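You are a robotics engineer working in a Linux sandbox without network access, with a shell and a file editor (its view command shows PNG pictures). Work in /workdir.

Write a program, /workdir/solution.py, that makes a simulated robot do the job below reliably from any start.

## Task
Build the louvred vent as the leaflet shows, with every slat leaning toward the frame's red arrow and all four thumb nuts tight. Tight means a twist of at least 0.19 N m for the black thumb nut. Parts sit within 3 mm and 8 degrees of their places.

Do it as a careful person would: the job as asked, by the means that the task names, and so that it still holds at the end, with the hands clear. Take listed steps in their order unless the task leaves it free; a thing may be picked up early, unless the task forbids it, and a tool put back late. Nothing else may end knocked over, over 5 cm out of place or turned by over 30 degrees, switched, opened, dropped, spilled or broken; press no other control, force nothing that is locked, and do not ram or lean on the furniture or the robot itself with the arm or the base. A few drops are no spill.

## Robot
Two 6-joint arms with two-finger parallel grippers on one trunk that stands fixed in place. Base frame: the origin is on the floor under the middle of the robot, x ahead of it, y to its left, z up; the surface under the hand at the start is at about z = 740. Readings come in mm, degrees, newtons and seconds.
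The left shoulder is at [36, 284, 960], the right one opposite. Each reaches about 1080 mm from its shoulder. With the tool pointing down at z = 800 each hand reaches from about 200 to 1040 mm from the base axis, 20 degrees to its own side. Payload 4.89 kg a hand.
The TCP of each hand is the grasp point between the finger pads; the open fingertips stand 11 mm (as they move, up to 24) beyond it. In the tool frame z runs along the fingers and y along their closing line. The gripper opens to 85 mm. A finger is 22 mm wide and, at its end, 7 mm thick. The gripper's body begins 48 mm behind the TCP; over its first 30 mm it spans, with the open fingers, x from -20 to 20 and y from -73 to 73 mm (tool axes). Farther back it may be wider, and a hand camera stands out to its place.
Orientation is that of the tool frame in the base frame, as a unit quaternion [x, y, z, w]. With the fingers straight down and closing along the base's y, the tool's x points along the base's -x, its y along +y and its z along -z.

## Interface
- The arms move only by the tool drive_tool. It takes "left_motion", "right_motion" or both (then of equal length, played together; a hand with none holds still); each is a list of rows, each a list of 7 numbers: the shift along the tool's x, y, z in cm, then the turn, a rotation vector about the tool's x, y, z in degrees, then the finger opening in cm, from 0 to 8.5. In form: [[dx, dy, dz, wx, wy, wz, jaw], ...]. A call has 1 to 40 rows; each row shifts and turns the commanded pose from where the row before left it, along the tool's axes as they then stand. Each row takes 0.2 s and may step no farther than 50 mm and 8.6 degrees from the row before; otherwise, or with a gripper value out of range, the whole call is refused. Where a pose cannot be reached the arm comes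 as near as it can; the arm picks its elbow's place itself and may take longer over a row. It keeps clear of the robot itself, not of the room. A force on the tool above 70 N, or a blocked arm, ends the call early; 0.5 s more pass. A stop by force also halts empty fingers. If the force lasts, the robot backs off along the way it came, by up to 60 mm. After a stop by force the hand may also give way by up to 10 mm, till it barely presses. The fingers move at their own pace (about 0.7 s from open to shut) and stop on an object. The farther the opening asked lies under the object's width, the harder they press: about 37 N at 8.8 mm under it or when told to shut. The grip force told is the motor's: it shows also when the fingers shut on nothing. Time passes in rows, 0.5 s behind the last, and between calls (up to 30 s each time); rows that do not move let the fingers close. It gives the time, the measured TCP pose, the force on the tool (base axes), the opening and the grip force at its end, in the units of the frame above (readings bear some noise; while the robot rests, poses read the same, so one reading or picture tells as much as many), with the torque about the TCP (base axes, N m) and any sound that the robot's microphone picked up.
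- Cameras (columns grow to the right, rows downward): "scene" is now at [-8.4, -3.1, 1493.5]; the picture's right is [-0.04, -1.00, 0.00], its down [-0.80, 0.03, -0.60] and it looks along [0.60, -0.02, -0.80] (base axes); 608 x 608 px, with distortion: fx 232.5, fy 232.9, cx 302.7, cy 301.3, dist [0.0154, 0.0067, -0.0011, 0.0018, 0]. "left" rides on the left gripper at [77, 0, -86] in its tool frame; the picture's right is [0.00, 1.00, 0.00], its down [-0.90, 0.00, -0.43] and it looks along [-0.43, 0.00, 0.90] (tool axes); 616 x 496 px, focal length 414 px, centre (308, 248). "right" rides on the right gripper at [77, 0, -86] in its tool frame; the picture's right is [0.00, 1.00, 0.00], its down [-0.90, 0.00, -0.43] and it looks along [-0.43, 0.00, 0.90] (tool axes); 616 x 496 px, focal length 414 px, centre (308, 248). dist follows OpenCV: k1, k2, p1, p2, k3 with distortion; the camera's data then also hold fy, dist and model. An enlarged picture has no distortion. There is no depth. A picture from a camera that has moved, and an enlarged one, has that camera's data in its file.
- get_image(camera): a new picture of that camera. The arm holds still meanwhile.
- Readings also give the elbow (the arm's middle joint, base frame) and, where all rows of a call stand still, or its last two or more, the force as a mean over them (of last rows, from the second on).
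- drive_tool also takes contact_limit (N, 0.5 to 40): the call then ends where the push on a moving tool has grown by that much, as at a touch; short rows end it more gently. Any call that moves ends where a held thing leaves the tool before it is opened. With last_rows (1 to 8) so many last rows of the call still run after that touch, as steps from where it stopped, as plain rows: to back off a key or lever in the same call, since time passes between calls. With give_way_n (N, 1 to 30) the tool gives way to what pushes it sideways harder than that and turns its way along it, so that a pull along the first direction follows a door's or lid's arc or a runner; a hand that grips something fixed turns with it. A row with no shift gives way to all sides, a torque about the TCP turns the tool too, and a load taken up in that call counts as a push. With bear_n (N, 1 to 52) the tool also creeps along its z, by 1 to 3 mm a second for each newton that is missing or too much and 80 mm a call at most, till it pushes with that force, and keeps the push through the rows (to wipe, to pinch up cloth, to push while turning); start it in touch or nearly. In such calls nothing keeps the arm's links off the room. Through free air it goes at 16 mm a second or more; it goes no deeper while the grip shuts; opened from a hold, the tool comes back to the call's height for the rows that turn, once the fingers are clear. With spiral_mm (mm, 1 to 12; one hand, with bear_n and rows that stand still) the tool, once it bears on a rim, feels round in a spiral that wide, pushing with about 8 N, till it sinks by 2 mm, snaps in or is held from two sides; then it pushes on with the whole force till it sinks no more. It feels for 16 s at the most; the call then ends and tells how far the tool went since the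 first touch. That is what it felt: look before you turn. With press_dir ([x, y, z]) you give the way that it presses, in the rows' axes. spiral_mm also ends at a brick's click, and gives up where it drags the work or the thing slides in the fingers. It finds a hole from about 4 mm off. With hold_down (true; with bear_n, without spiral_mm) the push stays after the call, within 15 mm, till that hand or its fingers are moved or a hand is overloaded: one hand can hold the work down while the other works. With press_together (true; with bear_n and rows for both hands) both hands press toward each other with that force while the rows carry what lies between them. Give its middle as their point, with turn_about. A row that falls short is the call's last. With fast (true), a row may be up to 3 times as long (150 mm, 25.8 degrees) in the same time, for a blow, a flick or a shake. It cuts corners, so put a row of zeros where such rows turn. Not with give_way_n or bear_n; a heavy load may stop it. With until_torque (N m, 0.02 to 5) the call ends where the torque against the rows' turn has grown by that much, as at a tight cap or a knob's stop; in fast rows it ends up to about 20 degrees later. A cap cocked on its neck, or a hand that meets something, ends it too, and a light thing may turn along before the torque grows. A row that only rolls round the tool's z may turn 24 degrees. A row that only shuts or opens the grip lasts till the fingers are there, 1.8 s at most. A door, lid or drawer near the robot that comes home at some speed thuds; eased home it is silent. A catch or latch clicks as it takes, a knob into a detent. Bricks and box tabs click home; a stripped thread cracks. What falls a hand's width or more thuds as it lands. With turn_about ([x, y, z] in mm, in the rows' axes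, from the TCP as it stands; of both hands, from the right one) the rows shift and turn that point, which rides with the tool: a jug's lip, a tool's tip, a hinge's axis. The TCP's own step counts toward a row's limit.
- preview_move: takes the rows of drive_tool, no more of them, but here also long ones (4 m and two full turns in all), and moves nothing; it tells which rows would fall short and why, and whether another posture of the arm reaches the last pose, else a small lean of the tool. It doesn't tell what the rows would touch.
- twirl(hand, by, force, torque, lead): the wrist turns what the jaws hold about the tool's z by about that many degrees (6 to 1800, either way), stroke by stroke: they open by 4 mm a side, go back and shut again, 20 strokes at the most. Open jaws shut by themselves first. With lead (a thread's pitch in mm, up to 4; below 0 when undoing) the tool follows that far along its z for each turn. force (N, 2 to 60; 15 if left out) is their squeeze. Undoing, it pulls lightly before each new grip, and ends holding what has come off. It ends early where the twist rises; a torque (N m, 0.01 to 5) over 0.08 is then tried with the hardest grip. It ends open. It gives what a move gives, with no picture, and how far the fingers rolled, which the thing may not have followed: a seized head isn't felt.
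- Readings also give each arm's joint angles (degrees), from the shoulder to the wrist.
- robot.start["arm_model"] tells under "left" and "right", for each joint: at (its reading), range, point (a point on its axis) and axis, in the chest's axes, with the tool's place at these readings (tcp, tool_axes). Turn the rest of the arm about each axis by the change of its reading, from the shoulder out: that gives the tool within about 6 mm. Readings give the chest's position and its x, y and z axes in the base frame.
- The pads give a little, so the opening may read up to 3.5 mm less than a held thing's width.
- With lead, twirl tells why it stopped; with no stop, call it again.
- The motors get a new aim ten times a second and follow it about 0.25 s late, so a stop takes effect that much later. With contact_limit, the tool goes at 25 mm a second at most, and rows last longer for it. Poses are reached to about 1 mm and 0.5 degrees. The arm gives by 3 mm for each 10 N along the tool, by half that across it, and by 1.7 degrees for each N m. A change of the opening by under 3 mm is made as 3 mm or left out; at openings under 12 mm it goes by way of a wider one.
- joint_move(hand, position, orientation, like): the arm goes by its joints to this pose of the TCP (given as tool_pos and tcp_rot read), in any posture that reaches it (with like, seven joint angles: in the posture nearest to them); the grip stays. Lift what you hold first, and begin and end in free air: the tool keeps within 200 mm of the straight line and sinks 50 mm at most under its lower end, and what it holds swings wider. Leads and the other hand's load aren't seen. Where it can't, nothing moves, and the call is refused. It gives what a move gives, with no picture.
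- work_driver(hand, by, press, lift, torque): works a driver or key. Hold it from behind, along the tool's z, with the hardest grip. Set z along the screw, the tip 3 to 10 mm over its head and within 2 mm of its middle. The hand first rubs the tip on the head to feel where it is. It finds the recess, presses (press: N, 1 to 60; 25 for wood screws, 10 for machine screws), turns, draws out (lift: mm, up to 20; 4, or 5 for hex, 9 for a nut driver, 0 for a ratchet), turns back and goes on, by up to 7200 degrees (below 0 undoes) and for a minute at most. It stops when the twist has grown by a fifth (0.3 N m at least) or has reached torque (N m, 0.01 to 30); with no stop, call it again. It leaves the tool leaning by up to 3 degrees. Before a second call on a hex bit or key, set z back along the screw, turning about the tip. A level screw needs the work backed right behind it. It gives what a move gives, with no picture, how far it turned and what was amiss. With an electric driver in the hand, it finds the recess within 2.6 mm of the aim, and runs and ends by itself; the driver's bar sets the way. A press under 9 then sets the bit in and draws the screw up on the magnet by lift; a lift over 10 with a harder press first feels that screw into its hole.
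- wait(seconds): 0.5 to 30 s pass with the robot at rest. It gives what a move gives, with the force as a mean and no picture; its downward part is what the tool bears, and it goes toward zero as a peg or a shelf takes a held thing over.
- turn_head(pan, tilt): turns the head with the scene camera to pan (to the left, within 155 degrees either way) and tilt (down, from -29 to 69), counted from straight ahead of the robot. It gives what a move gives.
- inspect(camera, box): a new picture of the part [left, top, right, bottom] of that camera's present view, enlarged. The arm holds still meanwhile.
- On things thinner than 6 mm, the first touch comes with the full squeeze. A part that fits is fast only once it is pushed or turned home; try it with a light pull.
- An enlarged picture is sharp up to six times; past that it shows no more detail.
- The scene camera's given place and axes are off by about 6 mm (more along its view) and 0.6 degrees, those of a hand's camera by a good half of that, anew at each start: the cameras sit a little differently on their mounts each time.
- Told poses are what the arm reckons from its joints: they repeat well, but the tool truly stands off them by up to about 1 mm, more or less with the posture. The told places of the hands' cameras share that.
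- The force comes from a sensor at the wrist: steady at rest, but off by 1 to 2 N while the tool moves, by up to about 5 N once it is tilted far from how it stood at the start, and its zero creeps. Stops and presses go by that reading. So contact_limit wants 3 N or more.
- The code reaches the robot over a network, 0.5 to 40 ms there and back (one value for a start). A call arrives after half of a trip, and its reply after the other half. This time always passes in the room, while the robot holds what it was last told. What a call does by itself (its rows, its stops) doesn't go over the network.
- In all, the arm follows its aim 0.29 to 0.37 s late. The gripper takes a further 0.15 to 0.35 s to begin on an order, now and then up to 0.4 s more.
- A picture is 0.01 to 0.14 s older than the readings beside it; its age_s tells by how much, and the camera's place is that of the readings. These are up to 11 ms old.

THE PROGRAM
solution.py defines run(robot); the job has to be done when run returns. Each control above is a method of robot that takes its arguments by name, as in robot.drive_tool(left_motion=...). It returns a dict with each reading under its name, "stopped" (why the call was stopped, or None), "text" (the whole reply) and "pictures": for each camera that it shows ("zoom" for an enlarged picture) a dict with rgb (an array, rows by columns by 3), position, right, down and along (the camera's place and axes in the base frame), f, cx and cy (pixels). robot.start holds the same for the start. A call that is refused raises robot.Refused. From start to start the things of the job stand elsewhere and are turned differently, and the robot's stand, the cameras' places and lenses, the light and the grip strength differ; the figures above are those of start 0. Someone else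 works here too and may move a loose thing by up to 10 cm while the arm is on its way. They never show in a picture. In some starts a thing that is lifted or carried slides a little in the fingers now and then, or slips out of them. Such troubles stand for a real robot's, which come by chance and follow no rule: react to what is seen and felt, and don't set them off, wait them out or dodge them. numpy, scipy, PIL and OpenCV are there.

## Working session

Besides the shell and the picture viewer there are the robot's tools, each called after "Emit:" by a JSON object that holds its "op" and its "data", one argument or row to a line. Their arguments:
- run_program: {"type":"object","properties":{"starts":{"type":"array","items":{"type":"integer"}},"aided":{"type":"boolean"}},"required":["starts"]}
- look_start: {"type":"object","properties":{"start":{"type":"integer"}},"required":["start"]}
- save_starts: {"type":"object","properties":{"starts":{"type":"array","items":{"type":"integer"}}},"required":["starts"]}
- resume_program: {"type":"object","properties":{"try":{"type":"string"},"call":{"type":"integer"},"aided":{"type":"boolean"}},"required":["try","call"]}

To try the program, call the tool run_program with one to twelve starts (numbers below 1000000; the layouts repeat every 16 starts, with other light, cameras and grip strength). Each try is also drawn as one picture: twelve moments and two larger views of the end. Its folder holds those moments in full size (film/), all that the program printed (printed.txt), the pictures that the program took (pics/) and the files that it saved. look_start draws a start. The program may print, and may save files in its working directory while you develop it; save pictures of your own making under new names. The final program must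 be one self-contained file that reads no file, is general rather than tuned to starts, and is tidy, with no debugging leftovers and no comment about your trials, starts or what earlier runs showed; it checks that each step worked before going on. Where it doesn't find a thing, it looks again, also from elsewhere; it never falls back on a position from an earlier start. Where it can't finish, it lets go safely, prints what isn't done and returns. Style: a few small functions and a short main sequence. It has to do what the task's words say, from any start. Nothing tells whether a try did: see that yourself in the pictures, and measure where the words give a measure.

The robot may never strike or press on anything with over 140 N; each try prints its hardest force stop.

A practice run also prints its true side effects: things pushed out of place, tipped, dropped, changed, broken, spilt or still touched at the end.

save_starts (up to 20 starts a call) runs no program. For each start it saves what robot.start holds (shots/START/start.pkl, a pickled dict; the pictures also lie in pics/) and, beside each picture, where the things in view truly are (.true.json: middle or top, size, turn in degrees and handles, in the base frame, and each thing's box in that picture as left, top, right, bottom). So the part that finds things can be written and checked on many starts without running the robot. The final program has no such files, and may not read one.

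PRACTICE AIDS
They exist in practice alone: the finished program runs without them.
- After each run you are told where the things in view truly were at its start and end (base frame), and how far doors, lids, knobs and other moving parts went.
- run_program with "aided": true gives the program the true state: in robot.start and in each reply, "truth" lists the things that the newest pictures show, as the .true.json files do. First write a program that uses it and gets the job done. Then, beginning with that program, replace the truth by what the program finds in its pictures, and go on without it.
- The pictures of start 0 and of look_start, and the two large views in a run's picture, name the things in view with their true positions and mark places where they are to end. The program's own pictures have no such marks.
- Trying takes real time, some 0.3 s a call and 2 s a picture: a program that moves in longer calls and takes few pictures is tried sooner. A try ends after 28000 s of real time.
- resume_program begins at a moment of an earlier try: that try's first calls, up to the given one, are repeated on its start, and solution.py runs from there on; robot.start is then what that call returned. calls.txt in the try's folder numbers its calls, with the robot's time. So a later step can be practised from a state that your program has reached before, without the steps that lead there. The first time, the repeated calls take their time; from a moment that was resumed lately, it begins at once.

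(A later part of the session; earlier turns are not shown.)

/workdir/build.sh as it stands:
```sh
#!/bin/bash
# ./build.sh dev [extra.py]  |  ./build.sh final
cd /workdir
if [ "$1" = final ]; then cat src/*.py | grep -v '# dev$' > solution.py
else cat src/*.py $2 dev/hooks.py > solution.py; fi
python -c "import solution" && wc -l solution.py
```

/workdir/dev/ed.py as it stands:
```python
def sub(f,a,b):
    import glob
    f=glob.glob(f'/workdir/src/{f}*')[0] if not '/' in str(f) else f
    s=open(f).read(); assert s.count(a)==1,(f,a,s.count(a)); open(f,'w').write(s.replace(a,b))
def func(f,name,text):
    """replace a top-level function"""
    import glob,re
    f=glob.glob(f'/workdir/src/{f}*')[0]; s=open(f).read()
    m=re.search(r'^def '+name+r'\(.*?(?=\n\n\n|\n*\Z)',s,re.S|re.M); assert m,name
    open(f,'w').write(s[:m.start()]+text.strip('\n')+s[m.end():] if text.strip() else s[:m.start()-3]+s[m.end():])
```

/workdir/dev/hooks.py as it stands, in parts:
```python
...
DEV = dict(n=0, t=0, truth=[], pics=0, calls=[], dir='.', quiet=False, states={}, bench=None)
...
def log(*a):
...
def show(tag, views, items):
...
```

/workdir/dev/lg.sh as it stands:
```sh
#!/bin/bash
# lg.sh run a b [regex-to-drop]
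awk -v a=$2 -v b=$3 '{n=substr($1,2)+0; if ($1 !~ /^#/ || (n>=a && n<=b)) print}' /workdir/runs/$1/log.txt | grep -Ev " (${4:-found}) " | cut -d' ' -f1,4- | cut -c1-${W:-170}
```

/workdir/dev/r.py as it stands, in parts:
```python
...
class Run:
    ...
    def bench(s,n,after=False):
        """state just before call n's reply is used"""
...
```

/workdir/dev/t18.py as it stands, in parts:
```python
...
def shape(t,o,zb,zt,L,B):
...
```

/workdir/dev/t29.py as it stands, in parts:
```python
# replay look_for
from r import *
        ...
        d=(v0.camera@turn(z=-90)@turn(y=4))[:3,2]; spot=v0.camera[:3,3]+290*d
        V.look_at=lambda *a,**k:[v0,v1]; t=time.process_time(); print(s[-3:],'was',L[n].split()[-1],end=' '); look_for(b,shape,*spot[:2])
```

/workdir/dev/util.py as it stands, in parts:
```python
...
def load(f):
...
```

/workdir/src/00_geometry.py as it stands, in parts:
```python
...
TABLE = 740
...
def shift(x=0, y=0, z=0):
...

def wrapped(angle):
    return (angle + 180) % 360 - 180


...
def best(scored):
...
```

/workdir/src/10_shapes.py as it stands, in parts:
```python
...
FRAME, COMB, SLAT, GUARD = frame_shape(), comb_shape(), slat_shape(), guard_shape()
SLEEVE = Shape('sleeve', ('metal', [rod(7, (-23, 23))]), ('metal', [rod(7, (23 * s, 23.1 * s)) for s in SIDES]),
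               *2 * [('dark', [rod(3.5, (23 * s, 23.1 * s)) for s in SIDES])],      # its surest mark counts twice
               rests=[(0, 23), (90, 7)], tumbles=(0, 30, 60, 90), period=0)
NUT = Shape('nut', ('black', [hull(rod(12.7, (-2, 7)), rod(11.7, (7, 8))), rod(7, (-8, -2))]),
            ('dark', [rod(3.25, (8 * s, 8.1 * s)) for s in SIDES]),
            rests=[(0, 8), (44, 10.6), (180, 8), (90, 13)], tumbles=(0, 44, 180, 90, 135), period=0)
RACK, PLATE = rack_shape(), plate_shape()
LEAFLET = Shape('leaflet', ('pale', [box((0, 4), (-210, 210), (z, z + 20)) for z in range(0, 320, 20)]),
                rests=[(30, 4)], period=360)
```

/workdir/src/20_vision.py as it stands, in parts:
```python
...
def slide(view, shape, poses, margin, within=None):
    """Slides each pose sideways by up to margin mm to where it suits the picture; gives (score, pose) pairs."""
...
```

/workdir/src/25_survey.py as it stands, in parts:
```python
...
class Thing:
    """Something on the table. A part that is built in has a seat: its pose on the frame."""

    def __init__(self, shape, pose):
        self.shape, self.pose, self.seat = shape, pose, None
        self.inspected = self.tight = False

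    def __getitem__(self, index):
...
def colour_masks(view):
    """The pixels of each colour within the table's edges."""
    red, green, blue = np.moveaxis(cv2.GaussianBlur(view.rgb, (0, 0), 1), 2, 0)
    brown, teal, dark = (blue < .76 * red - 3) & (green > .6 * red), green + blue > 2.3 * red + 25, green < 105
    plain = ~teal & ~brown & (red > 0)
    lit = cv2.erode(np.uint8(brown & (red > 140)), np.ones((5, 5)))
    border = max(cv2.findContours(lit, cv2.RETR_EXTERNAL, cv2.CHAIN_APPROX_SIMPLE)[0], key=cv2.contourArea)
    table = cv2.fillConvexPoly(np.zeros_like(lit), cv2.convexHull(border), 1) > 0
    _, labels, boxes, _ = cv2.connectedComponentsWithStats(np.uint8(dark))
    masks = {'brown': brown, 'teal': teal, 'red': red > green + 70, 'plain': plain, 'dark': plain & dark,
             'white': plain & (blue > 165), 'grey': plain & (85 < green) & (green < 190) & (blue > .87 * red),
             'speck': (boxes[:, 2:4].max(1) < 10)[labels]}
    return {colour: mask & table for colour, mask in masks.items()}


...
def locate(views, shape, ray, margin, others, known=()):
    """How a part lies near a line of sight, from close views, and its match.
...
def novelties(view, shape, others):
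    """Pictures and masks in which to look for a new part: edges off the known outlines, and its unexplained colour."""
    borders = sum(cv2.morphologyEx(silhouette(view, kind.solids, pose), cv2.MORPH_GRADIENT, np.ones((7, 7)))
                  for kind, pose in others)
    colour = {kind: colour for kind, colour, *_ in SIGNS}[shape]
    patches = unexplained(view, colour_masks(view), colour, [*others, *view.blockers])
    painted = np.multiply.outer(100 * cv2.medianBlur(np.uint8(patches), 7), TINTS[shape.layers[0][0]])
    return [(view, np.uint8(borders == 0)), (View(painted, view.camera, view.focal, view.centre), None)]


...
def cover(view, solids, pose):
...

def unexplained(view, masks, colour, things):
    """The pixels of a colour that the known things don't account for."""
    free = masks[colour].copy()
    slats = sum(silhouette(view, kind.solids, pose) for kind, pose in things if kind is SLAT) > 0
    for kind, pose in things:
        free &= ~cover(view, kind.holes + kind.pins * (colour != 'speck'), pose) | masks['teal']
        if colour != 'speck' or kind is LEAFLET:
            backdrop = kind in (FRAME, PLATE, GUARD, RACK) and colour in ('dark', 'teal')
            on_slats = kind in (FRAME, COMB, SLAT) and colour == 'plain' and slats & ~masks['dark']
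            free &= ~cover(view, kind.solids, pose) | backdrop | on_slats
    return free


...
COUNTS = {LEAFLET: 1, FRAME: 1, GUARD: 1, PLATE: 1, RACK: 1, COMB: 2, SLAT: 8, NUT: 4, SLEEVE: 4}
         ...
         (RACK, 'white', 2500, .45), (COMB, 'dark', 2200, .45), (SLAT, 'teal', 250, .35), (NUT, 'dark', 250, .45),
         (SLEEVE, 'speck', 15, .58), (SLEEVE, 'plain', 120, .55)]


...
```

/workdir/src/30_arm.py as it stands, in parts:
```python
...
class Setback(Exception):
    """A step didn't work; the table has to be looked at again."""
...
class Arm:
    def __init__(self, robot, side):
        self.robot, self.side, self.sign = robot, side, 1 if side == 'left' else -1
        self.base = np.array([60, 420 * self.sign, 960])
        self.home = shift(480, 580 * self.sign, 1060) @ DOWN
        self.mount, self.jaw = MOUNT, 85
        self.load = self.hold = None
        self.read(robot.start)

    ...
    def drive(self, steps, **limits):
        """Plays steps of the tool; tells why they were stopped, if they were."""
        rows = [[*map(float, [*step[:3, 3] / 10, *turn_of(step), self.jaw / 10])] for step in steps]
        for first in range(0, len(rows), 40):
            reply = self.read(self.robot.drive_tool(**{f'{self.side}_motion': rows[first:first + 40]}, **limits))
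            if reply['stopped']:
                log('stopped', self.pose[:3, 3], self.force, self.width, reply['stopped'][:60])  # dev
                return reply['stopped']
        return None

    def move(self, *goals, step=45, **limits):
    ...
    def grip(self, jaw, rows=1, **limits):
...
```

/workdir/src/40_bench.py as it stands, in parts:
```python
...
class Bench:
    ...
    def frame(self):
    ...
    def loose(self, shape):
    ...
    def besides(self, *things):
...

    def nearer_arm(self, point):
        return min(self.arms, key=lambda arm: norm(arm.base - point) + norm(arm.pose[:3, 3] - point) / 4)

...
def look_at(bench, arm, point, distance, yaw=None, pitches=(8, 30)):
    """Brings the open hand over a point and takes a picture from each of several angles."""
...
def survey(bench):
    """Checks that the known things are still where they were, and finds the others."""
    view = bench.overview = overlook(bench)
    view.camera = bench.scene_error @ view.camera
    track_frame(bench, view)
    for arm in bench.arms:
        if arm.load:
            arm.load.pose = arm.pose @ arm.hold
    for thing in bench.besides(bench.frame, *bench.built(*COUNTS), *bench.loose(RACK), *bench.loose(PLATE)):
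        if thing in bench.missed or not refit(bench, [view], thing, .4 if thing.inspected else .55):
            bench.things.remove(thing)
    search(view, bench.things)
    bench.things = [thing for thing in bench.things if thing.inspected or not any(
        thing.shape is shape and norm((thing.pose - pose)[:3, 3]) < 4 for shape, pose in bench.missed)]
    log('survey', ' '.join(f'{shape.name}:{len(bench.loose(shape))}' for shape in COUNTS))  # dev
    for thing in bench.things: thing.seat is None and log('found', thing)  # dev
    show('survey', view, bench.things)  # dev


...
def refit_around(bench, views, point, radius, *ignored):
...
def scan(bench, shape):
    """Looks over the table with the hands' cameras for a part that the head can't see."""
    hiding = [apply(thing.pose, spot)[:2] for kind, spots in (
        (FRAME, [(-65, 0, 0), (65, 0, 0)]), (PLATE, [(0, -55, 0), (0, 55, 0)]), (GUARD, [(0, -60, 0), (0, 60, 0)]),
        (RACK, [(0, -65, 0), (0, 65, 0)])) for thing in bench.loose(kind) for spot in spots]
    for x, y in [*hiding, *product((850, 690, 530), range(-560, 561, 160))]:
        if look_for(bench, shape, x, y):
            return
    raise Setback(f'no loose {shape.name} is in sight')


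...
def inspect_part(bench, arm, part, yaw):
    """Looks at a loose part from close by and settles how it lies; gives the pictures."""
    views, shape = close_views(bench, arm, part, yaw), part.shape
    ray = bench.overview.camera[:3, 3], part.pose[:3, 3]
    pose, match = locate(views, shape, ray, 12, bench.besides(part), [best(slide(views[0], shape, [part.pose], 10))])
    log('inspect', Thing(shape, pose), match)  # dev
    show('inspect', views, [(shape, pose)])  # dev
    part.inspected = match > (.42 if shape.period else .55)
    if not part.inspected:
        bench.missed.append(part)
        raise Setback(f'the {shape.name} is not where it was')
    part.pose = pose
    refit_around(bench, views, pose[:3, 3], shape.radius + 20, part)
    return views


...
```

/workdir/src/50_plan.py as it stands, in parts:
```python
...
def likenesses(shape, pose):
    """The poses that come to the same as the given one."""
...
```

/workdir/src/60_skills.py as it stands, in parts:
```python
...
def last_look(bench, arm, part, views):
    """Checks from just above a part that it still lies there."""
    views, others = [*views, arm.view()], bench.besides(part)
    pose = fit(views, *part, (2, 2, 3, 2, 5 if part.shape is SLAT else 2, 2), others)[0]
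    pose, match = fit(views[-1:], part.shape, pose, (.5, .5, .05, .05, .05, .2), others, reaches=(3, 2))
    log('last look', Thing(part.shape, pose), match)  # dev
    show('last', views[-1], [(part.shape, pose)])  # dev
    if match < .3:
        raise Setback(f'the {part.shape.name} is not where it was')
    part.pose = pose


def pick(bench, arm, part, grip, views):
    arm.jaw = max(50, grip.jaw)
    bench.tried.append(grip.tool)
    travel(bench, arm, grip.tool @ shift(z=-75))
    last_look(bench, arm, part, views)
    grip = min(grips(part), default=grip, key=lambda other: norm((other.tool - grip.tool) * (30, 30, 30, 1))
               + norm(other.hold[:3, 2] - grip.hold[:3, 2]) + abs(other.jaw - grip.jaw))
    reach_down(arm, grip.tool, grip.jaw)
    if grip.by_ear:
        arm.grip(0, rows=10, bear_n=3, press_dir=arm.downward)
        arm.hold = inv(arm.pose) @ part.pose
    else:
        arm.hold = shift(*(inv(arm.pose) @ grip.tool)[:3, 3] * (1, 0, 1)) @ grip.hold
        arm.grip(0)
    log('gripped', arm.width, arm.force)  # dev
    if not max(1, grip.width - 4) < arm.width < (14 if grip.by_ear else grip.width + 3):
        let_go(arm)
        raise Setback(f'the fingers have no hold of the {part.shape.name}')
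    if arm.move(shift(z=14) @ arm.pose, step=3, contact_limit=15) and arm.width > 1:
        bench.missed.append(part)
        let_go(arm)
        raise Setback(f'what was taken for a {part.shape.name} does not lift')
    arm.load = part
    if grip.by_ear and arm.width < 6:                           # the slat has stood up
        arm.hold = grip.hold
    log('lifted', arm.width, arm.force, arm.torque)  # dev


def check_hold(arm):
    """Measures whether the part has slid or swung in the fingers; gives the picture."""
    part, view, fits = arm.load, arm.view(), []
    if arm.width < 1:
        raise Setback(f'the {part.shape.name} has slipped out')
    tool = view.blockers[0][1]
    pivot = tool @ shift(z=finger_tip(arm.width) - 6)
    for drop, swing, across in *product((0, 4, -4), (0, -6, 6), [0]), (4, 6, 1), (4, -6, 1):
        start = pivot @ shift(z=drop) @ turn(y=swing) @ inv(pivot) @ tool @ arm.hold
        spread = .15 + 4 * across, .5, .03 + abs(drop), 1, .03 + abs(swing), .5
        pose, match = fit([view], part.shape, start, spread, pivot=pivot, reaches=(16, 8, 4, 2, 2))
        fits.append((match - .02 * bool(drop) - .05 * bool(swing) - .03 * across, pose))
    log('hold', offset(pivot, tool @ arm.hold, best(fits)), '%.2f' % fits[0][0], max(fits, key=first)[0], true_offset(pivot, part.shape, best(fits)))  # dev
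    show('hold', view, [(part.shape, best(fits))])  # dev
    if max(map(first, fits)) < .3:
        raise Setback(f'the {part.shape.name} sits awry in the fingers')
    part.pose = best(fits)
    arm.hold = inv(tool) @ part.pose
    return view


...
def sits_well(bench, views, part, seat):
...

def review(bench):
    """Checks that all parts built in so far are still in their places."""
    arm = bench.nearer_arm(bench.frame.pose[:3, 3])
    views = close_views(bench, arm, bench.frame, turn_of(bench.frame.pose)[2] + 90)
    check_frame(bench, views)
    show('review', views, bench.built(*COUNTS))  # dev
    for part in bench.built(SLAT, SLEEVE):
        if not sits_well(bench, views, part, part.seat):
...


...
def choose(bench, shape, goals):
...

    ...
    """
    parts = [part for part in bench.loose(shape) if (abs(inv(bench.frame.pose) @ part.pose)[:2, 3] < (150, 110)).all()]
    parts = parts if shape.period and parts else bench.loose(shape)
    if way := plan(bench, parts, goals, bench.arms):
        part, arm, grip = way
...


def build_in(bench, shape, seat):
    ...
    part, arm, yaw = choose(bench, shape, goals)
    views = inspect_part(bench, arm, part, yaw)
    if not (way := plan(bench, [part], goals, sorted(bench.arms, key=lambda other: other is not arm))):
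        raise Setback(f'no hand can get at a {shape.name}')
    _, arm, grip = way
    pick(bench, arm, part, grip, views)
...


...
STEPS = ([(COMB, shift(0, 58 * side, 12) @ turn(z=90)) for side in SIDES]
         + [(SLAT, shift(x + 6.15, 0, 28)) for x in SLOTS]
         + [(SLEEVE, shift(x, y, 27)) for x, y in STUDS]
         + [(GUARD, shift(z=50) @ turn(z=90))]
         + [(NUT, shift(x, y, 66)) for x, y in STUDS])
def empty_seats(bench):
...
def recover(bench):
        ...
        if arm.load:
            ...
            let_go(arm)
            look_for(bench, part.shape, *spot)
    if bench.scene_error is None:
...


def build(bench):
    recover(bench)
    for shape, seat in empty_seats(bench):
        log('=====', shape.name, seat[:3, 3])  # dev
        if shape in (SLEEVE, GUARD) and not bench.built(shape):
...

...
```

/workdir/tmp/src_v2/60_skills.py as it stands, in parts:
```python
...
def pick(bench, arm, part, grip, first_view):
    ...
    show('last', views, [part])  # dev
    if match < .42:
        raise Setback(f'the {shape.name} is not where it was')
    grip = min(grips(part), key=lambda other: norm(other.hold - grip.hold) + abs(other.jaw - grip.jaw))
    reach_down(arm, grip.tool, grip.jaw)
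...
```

View /workdir/tmp/a.png

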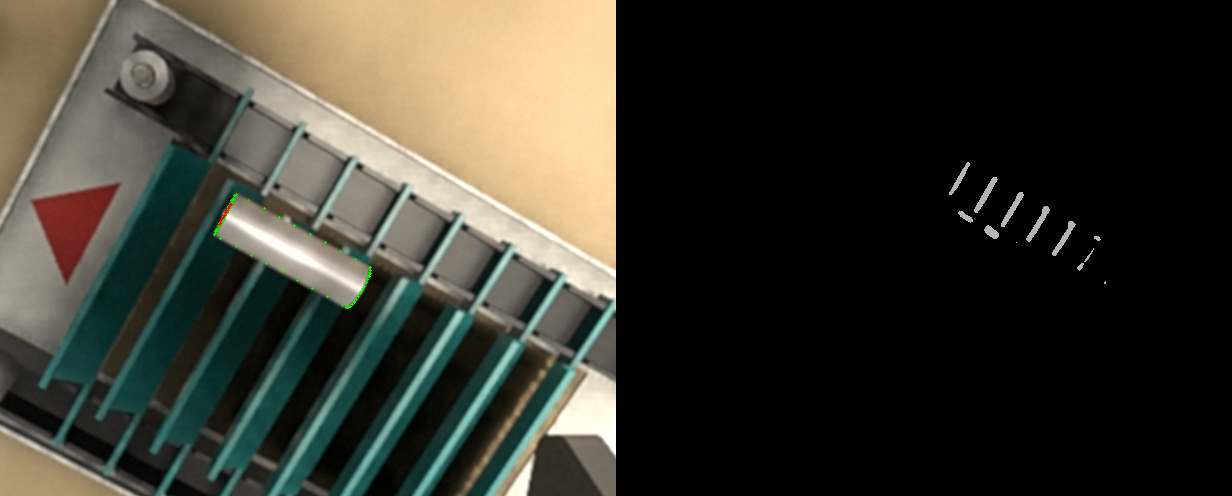

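```bash
cd /workdir/dev; export OMP_NUM_THREADS=1; python - <<'E'
from ed import *
func('25','unexplained','''
def unexplained(view, masks, colour, things):
    """The pixels of a colour that the known things don't account for."""
    free = masks[colour].copy()
    for kind, pose in things:
        free &= ~cover(view, kind.holes + kind.pins * (colour != 'speck'), pose) | masks['teal']
        if kind not in BACKDROPS.get(colour, ()):
            free &= ~cover(view, kind.solids, pose)
    return free
''')
sub('25','''         (SLEEVE, 'speck', 15, .58), (SLEEVE, 'plain', 120, .55)]
''','''         (SLEEVE, 'speck', 15, .58), (SLEEVE, 'silver', 120, .55)]
# The things against which a colour stands out.
BACKDROPS = {'dark': (FRAME, PLATE, GUARD, RACK), 'teal': (FRAME, PLATE, GUARD, RACK, COMB), 'silver': (SLAT,),
             'speck': set(COUNTS) - {LEAFLET}}
''')
sub('25',"'plain': plain, 'dark'","'silver': plain & ~dark, 'dark'")
func('40','look_for','''
def look_for(bench, shape, spots):
    """Looks round spots with a hand's camera for a part that isn't known yet; tells whether one was found."""
    found = []
    for x, y in spots:
        spot = np.array([x, y, TABLE + 20])
        views = look_at(bench, bench.nearer_arm(spot), spot, 290)
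        refit_around(bench, views, spot, 100)
        pose, match = locate(views, shape, (spot, spot + (0, 0, 1)), 90, bench.besides())
        log('look for', Thing(shape, pose), match)  # dev
        show('lookfor', views, [(shape, pose)])  # dev
        if match > .55 and not bench.was_missed(shape, pose):
            found.append((match, Thing(shape, pose, inspected=True)))
            if match > .62:
                break
    bench.things += [best(found)] if found else []
    return bool(found)
''')
sub('40','''    for x, y in [*hiding, *product((850, 690, 530), range(-560, 561, 160))]:
        if look_for(bench, shape, x, y):
            return
    raise Setback''','''    if not look_for(bench, shape, [*hiding, *product((850, 690, 530), range(-560, 561, 160))]):
        bench.missed.clear()
        raise Setback''')
sub('40','''    bench.things = [thing for thing in bench.things if thing.inspected or not any(
        thing.shape is shape and norm((thing.pose - pose)[:3, 3]) < 4 for shape, pose in bench.missed)]
''','''    bench.things = [thing for thing in bench.things if thing.inspected or not bench.was_missed(*thing)]
''')
sub('40','''    def nearer_arm(self''','''    def was_missed(self, shape, pose):
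        """Whether a part that seemed to be there has already proved not to be."""
        return any(kind is shape and norm((place - pose)[:3, 3]) < 5 for kind, place in self.missed)

    def nearer_arm(self''')
sub('25','''    def __init__(self, shape, pose):
        self.shape, self.pose, self.seat = shape, pose, None
        self.inspected = self.tight = False
''','''    def __init__(self, shape, pose, inspected=False):
        self.shape, self.pose, self.inspected = shape, pose, inspected
        self.seat, self.tight = None, False
''')
sub('60','look_for(bench, part.shape, *spot)','look_for(bench, part.shape, [spot])')
sub('60','''    if match < .3:
        raise Setback(f'the {part.shape.name} is not where it was')''','''    if match < .42:
        bench.missed.append(part)
        raise Setback(f'the {part.shape.name} is not where it was')''')
sub('/workdir/dev/t29.py','*spot[:2])','[spot[:2]])')
E
python t29.py 022_start207:508:521:526:547:571:583:592 022_start205 | cut -c1-150; python t28.py 016_start5 017_start5 016_start12; cd ..; cat runs/0{17,22}_*/log.txt | grep " last look" | grep true | awk '{print $NF}' | sort -n | head -8 | tr '\n' ' '
```

```text
207 was 0.28 #508 0s c12 look for sleeve [ 603.5 -105.2  794.9] yaw 92.3 tilt 88.5 pitch -1.5 (true [-0.5  0.2 -0.9] y-178 t90) 0.60
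207 was 0.53 #521 0s c24 look for sleeve [602.6 -89.4 790.3] yaw 92.1 tilt 103.9 pitch -0.7 (true [  0.4 -15.6   3.7] y-178 t90) 0.49
207 was 0.42 #526 0s c36 look for sleeve [ 603.4 -104.8  794.5] yaw 93.4 tilt 85.5 pitch 0.5 (true [-0.4 -0.2 -0.5] y-178 t90) 0.77
207 was 0.70 #547 0s c47 look for sleeve [617.9 118.7 783.8] yaw 89.4 tilt 77.6 pitch 0.8 0.29
207 was 0.50 #571 0s c58 look for sleeve [ 607.9 -109.4  769.6] yaw 92.5 tilt 90.9 pitch -0.3 (true [-4.9  4.4 24.4] y-178 t90) 0.51
207 was 0.51 #583 0s c68 look for sleeve [ 691.6 -493.1  755. ] yaw 14.3 tilt 69.3 pitch 2.2 0.40
207 was 0.71 #592 0s c80 look for sleeve [618.2 115.  767.1] yaw 89.9 tilt 93.9 pitch -0.2 0.47
205 was 0.81 #86 0s c82 look for comb [757.1  28.8 754.6] yaw 176.0 tilt 0.2 pitch -1.1 (true [-0.1 -0.8  0.4] y-94 t2) 0.81
205 was 0.83 #150 0s c83 look for slat [716.7  82.2 769.6] yaw -94.4 tilt 2.4 pitch -0.1 (true [ 0.3 -0.2 -1.6] y-94 t3) 0.83
205 was 0.81 #238 0s c84 look for slat [714.1  40.1 769.1] yaw -94.4 tilt 2.5 pitch 0.1 (true [-0.1 -0.1 -1.1] y-94 t3) 0.81
205 was 0.78 #342 0s c86 look for slat [701.6 215.3 760. ] yaw -100.5 tilt 61.1 pitch -8.6 (true [ 0.4 -0.3  1. ] y-117 t63) 0.84
205 was 0.65 #420 0s c99 look for slat [706.  132.8 762.9] yaw -97.1 tilt 179.2 pitch -0.3 (true [ 1.   0.2 -0.9] y83 t178) 0.65
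205 was 0.69 #516 0s c100 look for sleeve [548.1 -47.8 745.8] yaw 75.6 tilt 90.2 pitch 0.0 (true [-0.1 -0.2  0.2] y-14 t90) 0.69
205 was 0.87 #611 0s c102 look for sleeve [611.3 -81.8 763. ] yaw 0.0 tilt -0.0 pitch 0.1 (true [-0.3 -0.2  0. ] y109 t0) 0.87
205 was 0.43 #732 0s c108 look for nut [676.7  12.5 800.1] yaw -95.5 tilt 84.9 pitch -1.4 0.39
016_start5 23 12s 0.84 1.00 0.93 0.83 0.58 0.92 0.62 0.70 0.66   slat [862 303 767] 6
017_start5 23 13s 0.84 1.00 0.93 0.83 0.58 0.92 0.62 0.69 0.69   slat [862 303 767] 5
016_start12 23 10s 0.83 1.00 0.89 0.80 0.65 0.72 0.71 0.70 0.78   slat [801 122 747] 6   sleeve [ 637 -316  769] 8   sleeve [ 677 -259  769] 9
0.63 0.70 0.71 0.71 0.72 0.73 0.73 0.73 
```

```bash
cd /workdir/dev; export OMP_NUM_THREADS=1; python - <<'E'
from ed import *
sub('30','self.load = self.hold = None','self.load = self.hold = self.lost = None')
sub('30','''            if reply['stopped']:
                log(''','''            if self.load and self.width < 1:
                self.load, self.lost = None, self.load
                raise Setback(f'the {self.lost.shape.name} has slipped out')
            if reply['stopped']:
                log(''')
sub('60','''    if arm.width < 1:
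        raise Setback(f'the {part.shape.name} has slipped out')
''','')
sub('60','''    if arm.move(shift(z=14) @ arm.pose, step=3, contact_limit=15) and arm.width > 1:
''','''    arm.load = part
    if arm.move(shift(z=14) @ arm.pose, step=3, contact_limit=15):
''')
sub('60','''does not lift')
    arm.load = part
''','''does not lift')
''')
sub('60','''        if arm.load:
            arm.grip(0)
        if (part := arm.load) and arm.width < 1:
            spot = (arm.pose @ arm.hold)[:2, 3]
            bench.things.remove(part)
''','''        if part := arm.lost:
            spot, arm.lost = (arm.pose @ arm.hold)[:2, 3], None
            bench.things.remove(part)
''')
sub('00','''def wrapped(angle):''','''def apart(one, other):
    """How much two poses differ, a turn counting as the way that it moves a point 30 mm from the middle."""
    return norm((one - other) * (30, 30, 30, 1))


def wrapped(angle):''')
sub('60','norm((other.tool - grip.tool) * (30, 30, 30, 1))','apart(other.tool, grip.tool)')
sub('60','''def review(bench):''','''def fell_into_place(bench, views, part):
    """Counts a loose part as built in if it already sits in a seat that is due."""
    due = [seat for shape, seat in empty_seats(bench) if shape is part.shape]
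    for seat in due[:1] if part.shape is SLAT else due:
        for like in likenesses(part.shape, seat):
            if apart(bench.frame.pose @ like, part.pose) < 10 and sits_well(bench, views, part, like):
                part.seat = like
                return True
    return False


def review(bench):''')
sub('60','''    views = inspect_part(bench, arm, part, yaw)
''','''    views = inspect_part(bench, arm, part, yaw)
    if fell_into_place(bench, views, part):
        return
''')
sub('60','''    parts = [part for part in bench.loose(shape) if (abs(inv(bench.frame.pose) @ part.pose)[:2, 3] < (150, 110)).all()]
    parts = parts if shape.period and parts else bench.loose(shape)
''','''    parts = [part for part in bench.loose(shape) if (shape.period or part.inspected)
             and (abs(inv(bench.frame.pose) @ part.pose)[:2, 3] < (150, 110)).all()] or bench.loose(shape)
''')
sub('60','''    for shape, seat in empty_seats(bench):
        log(''','''    while empty_seats(bench):
        shape, seat = empty_seats(bench)[0]
        log(''')
sub('40','''[best(slide(views[0], shape, [part.pose], 10))])''','''known)''')
sub('40','''    pose, match = locate(views, shape, ray, 12''','''    known = part.pose, best(slide(views[0], shape, [part.pose], 10))
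    pose, match = locate(views, shape, ray, 12''')
E
grep -n "held thing left" ../runs/0*/log.txt | grep -v PRINT | awk '{print $(NF-5)}' | sort | uniq -c; W=150 ./lg.sh 022_start205 723 840 "found|plan|at|overview|frame|=====|stopped" | awk '!/look for/ || $NF>0.5'
```

```text
     17 the
#723 FORCED DROP nut 10 21 [ -11.96 -100.44   98.03]
#741 survey leaflet:1 frame:1 guard:0 pin plate:1 rack:1 comb:0 slat:0 nut:4 sleeve:0
#749 survey leaflet:1 frame:1 guard:0 pin plate:1 rack:1 comb:0 slat:0 nut:4 sleeve:0
#753 inspect nut [ 613.4 -413.8  748.3] yaw 0.8 tilt -0.1 pitch 0.0 0.87
#755 last look nut [ 613.3 -413.7  748.2] yaw 0.9 tilt -0.2 pitch 0.2 0.88
#759 gripped 25.7 [ 0.5 -0.3  1.2]
#760 lifted 25.7 [ 0.3 -0.2  0.7] [-0.04  0.04 -0.01]
#762 hold 0.0 -0.0 0.0 -0.0 -0.0 0.0 0.74 0.74 
#765 lowered, short by -0.11 [-1.4 -1.9  4.1] [ 0.02  0.07 -0.01]
#771 seat [ 0.07  0.13 -0.17] [-0.02 -0.02  0.  ] 0.80 nut [663.1 123.8 805.9] yaw -94.5 tilt -0.0 pitch -0.0
#775 inspect nut [ 509.3 -402.4  748. ] yaw -0.0 tilt 0.0 pitch -0.1 (true [-0.3 -0.6  0. ] y50 t0) 0.90
#777 last look nut [ 509.3 -402.3  748.1] yaw -0.1 tilt 0.2 pitch -0.4 (true [-0.3 -0.7 -0.1] y50 t0) 0.92
#782 gripped 24.5 [ 0.2 -0.5  0.8]
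#783 lifted 24.5 [-0.3 -0.3  0.1] [-0.01 -0.03 -0.02]
#785 hold -0.0 0.1 -0.0 0.1 0.0 0.0 0.70 0.70 
#788 lowered, short by 2.38 [-0.1 -0.9  0.8] [ 0.04  0.   -0.02]
#794 seat [ 0.11 -0.12 -0.01] [-0.02  0.02 -0.  ] 0.75 nut [762.2 -92.5 806. ] yaw -94.6 tilt 0.0 pitch -0.0
#798 inspect nut [ 456.8 -187.8  748.1] yaw -1.0 tilt -0.1 pitch 0.1 0.88
#800 last look nut [ 457.  -187.7  748. ] yaw -1.1 tilt -0.3 pitch 0.4 0.90
#804 gripped 23.9 [ 0.2 -0.5  0.9]
#805 lifted 23.9 [ 0.  -0.7  0.8] [0.07 0.01 0.  ]
#807 hold 0.0 -0.0 0.4 -0.0 -0.0 0.0 0.62 0.65 
#810 lowered, short by -0.42 [-0.9 -0.8  3.7] [0.03 0.   0.  ]
#816 seat [0.01 0.02 0.13] [-0.    0.01 -0.  ] 0.80 nut [646.1 -83.  806.1] yaw -94.6 tilt 0.0 pitch -0.0
#821 inspect nut [598.4 235.1 747.8] yaw 0.5 tilt -180.0 pitch 0.1 0.79
#823 last look nut [598.4 235.  747.7] yaw 0.5 tilt -179.9 pitch 0.4 0.95
#828 gripped 24.5 [ 0.2 -1.8  6.8]
#829 lifted 24.5 [-0.6  0.   2.2] [-0.14  0.21  0.02]
#829 set down nut [530.    0.  752.7] yaw 0.0 tilt 90.0 pitch 0.0 [ 0.59 -0.   -0.81]
#834 lowered, short by -0.47 [-0.6  0.8  1.5] [-0.12  0.09 -0.03]
#837 PRINT Looking again: a nut had to be set down on its way
```

```bash
cd /workdir; grep -h "held thing left" runs/0*/log.txt | grep -v PRINT | sed -E 's/.*\] ([0-9.]+) the held.*/\1/' | sort | uniq -c; cat > dev/x2.py <<'E'


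# ---- dev: forced drops on the way. 200s: some of all parts; 300s: combs only; 400s: slats only; 500s: sleeves, guard, nuts
import os, re
START = int((re.findall(r'start(\d+)', os.getcwd()) or [0])[-1])
ODDS = {2: {COMB: .3, SLAT: .2, SLEEVE: .3, GUARD: .3, NUT: .3}, 3: {COMB: 1}, 4: {SLAT: .8}, 5: {SLEEVE: .6, GUARD: 1, NUT: .6}}.get(START // 100, {})
if START // 100 == 3: del STEPS[2:]
if START // 100 == 4: del STEPS[10:]
_rng = np.random.default_rng(START + 1000); _dropped = []; _due = []
_pick = pick
def pick(bench, arm, part, grip, views):
    _pick(bench, arm, part, grip, views)
    step = len(empty_seats(bench)); _due.clear()
    if _dropped.count(step) < (3 if START // 100 == 3 else 1):
        _dropped.append(step)
        if _rng.random() < ODDS.get(part.shape, 0): _due.append(part)
_drive = Arm.drive
def _drive2(arm, steps, **limits):
    if arm.load in _due and len(steps) > 7 and not limits:
        _due.clear(); row = int(len(steps) * _rng.uniform(.45, 1.05))
        _drive(arm, steps[:row])
        log('FORCED DROP', arm.load.shape.name, row, len(steps), (inv(DEV['bench'].frame.pose) @ arm.pose @ arm.hold)[:3, 3])
        arm.grip(float(arm.width + 14)); arm.grip(0)
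        return 'forced drop'
    return _drive(arm, steps, **limits)
Arm.drive = _drive2
if ODDS:
    tighten = lambda bench, nut: setattr(nut, 'tight', True)
    undone = lambda bench: [shape.name for shape, _ in empty_seats(bench)]
E
./build.sh dev dev/x2.py
```

```text
     17 0.0
1655 solution.py
```

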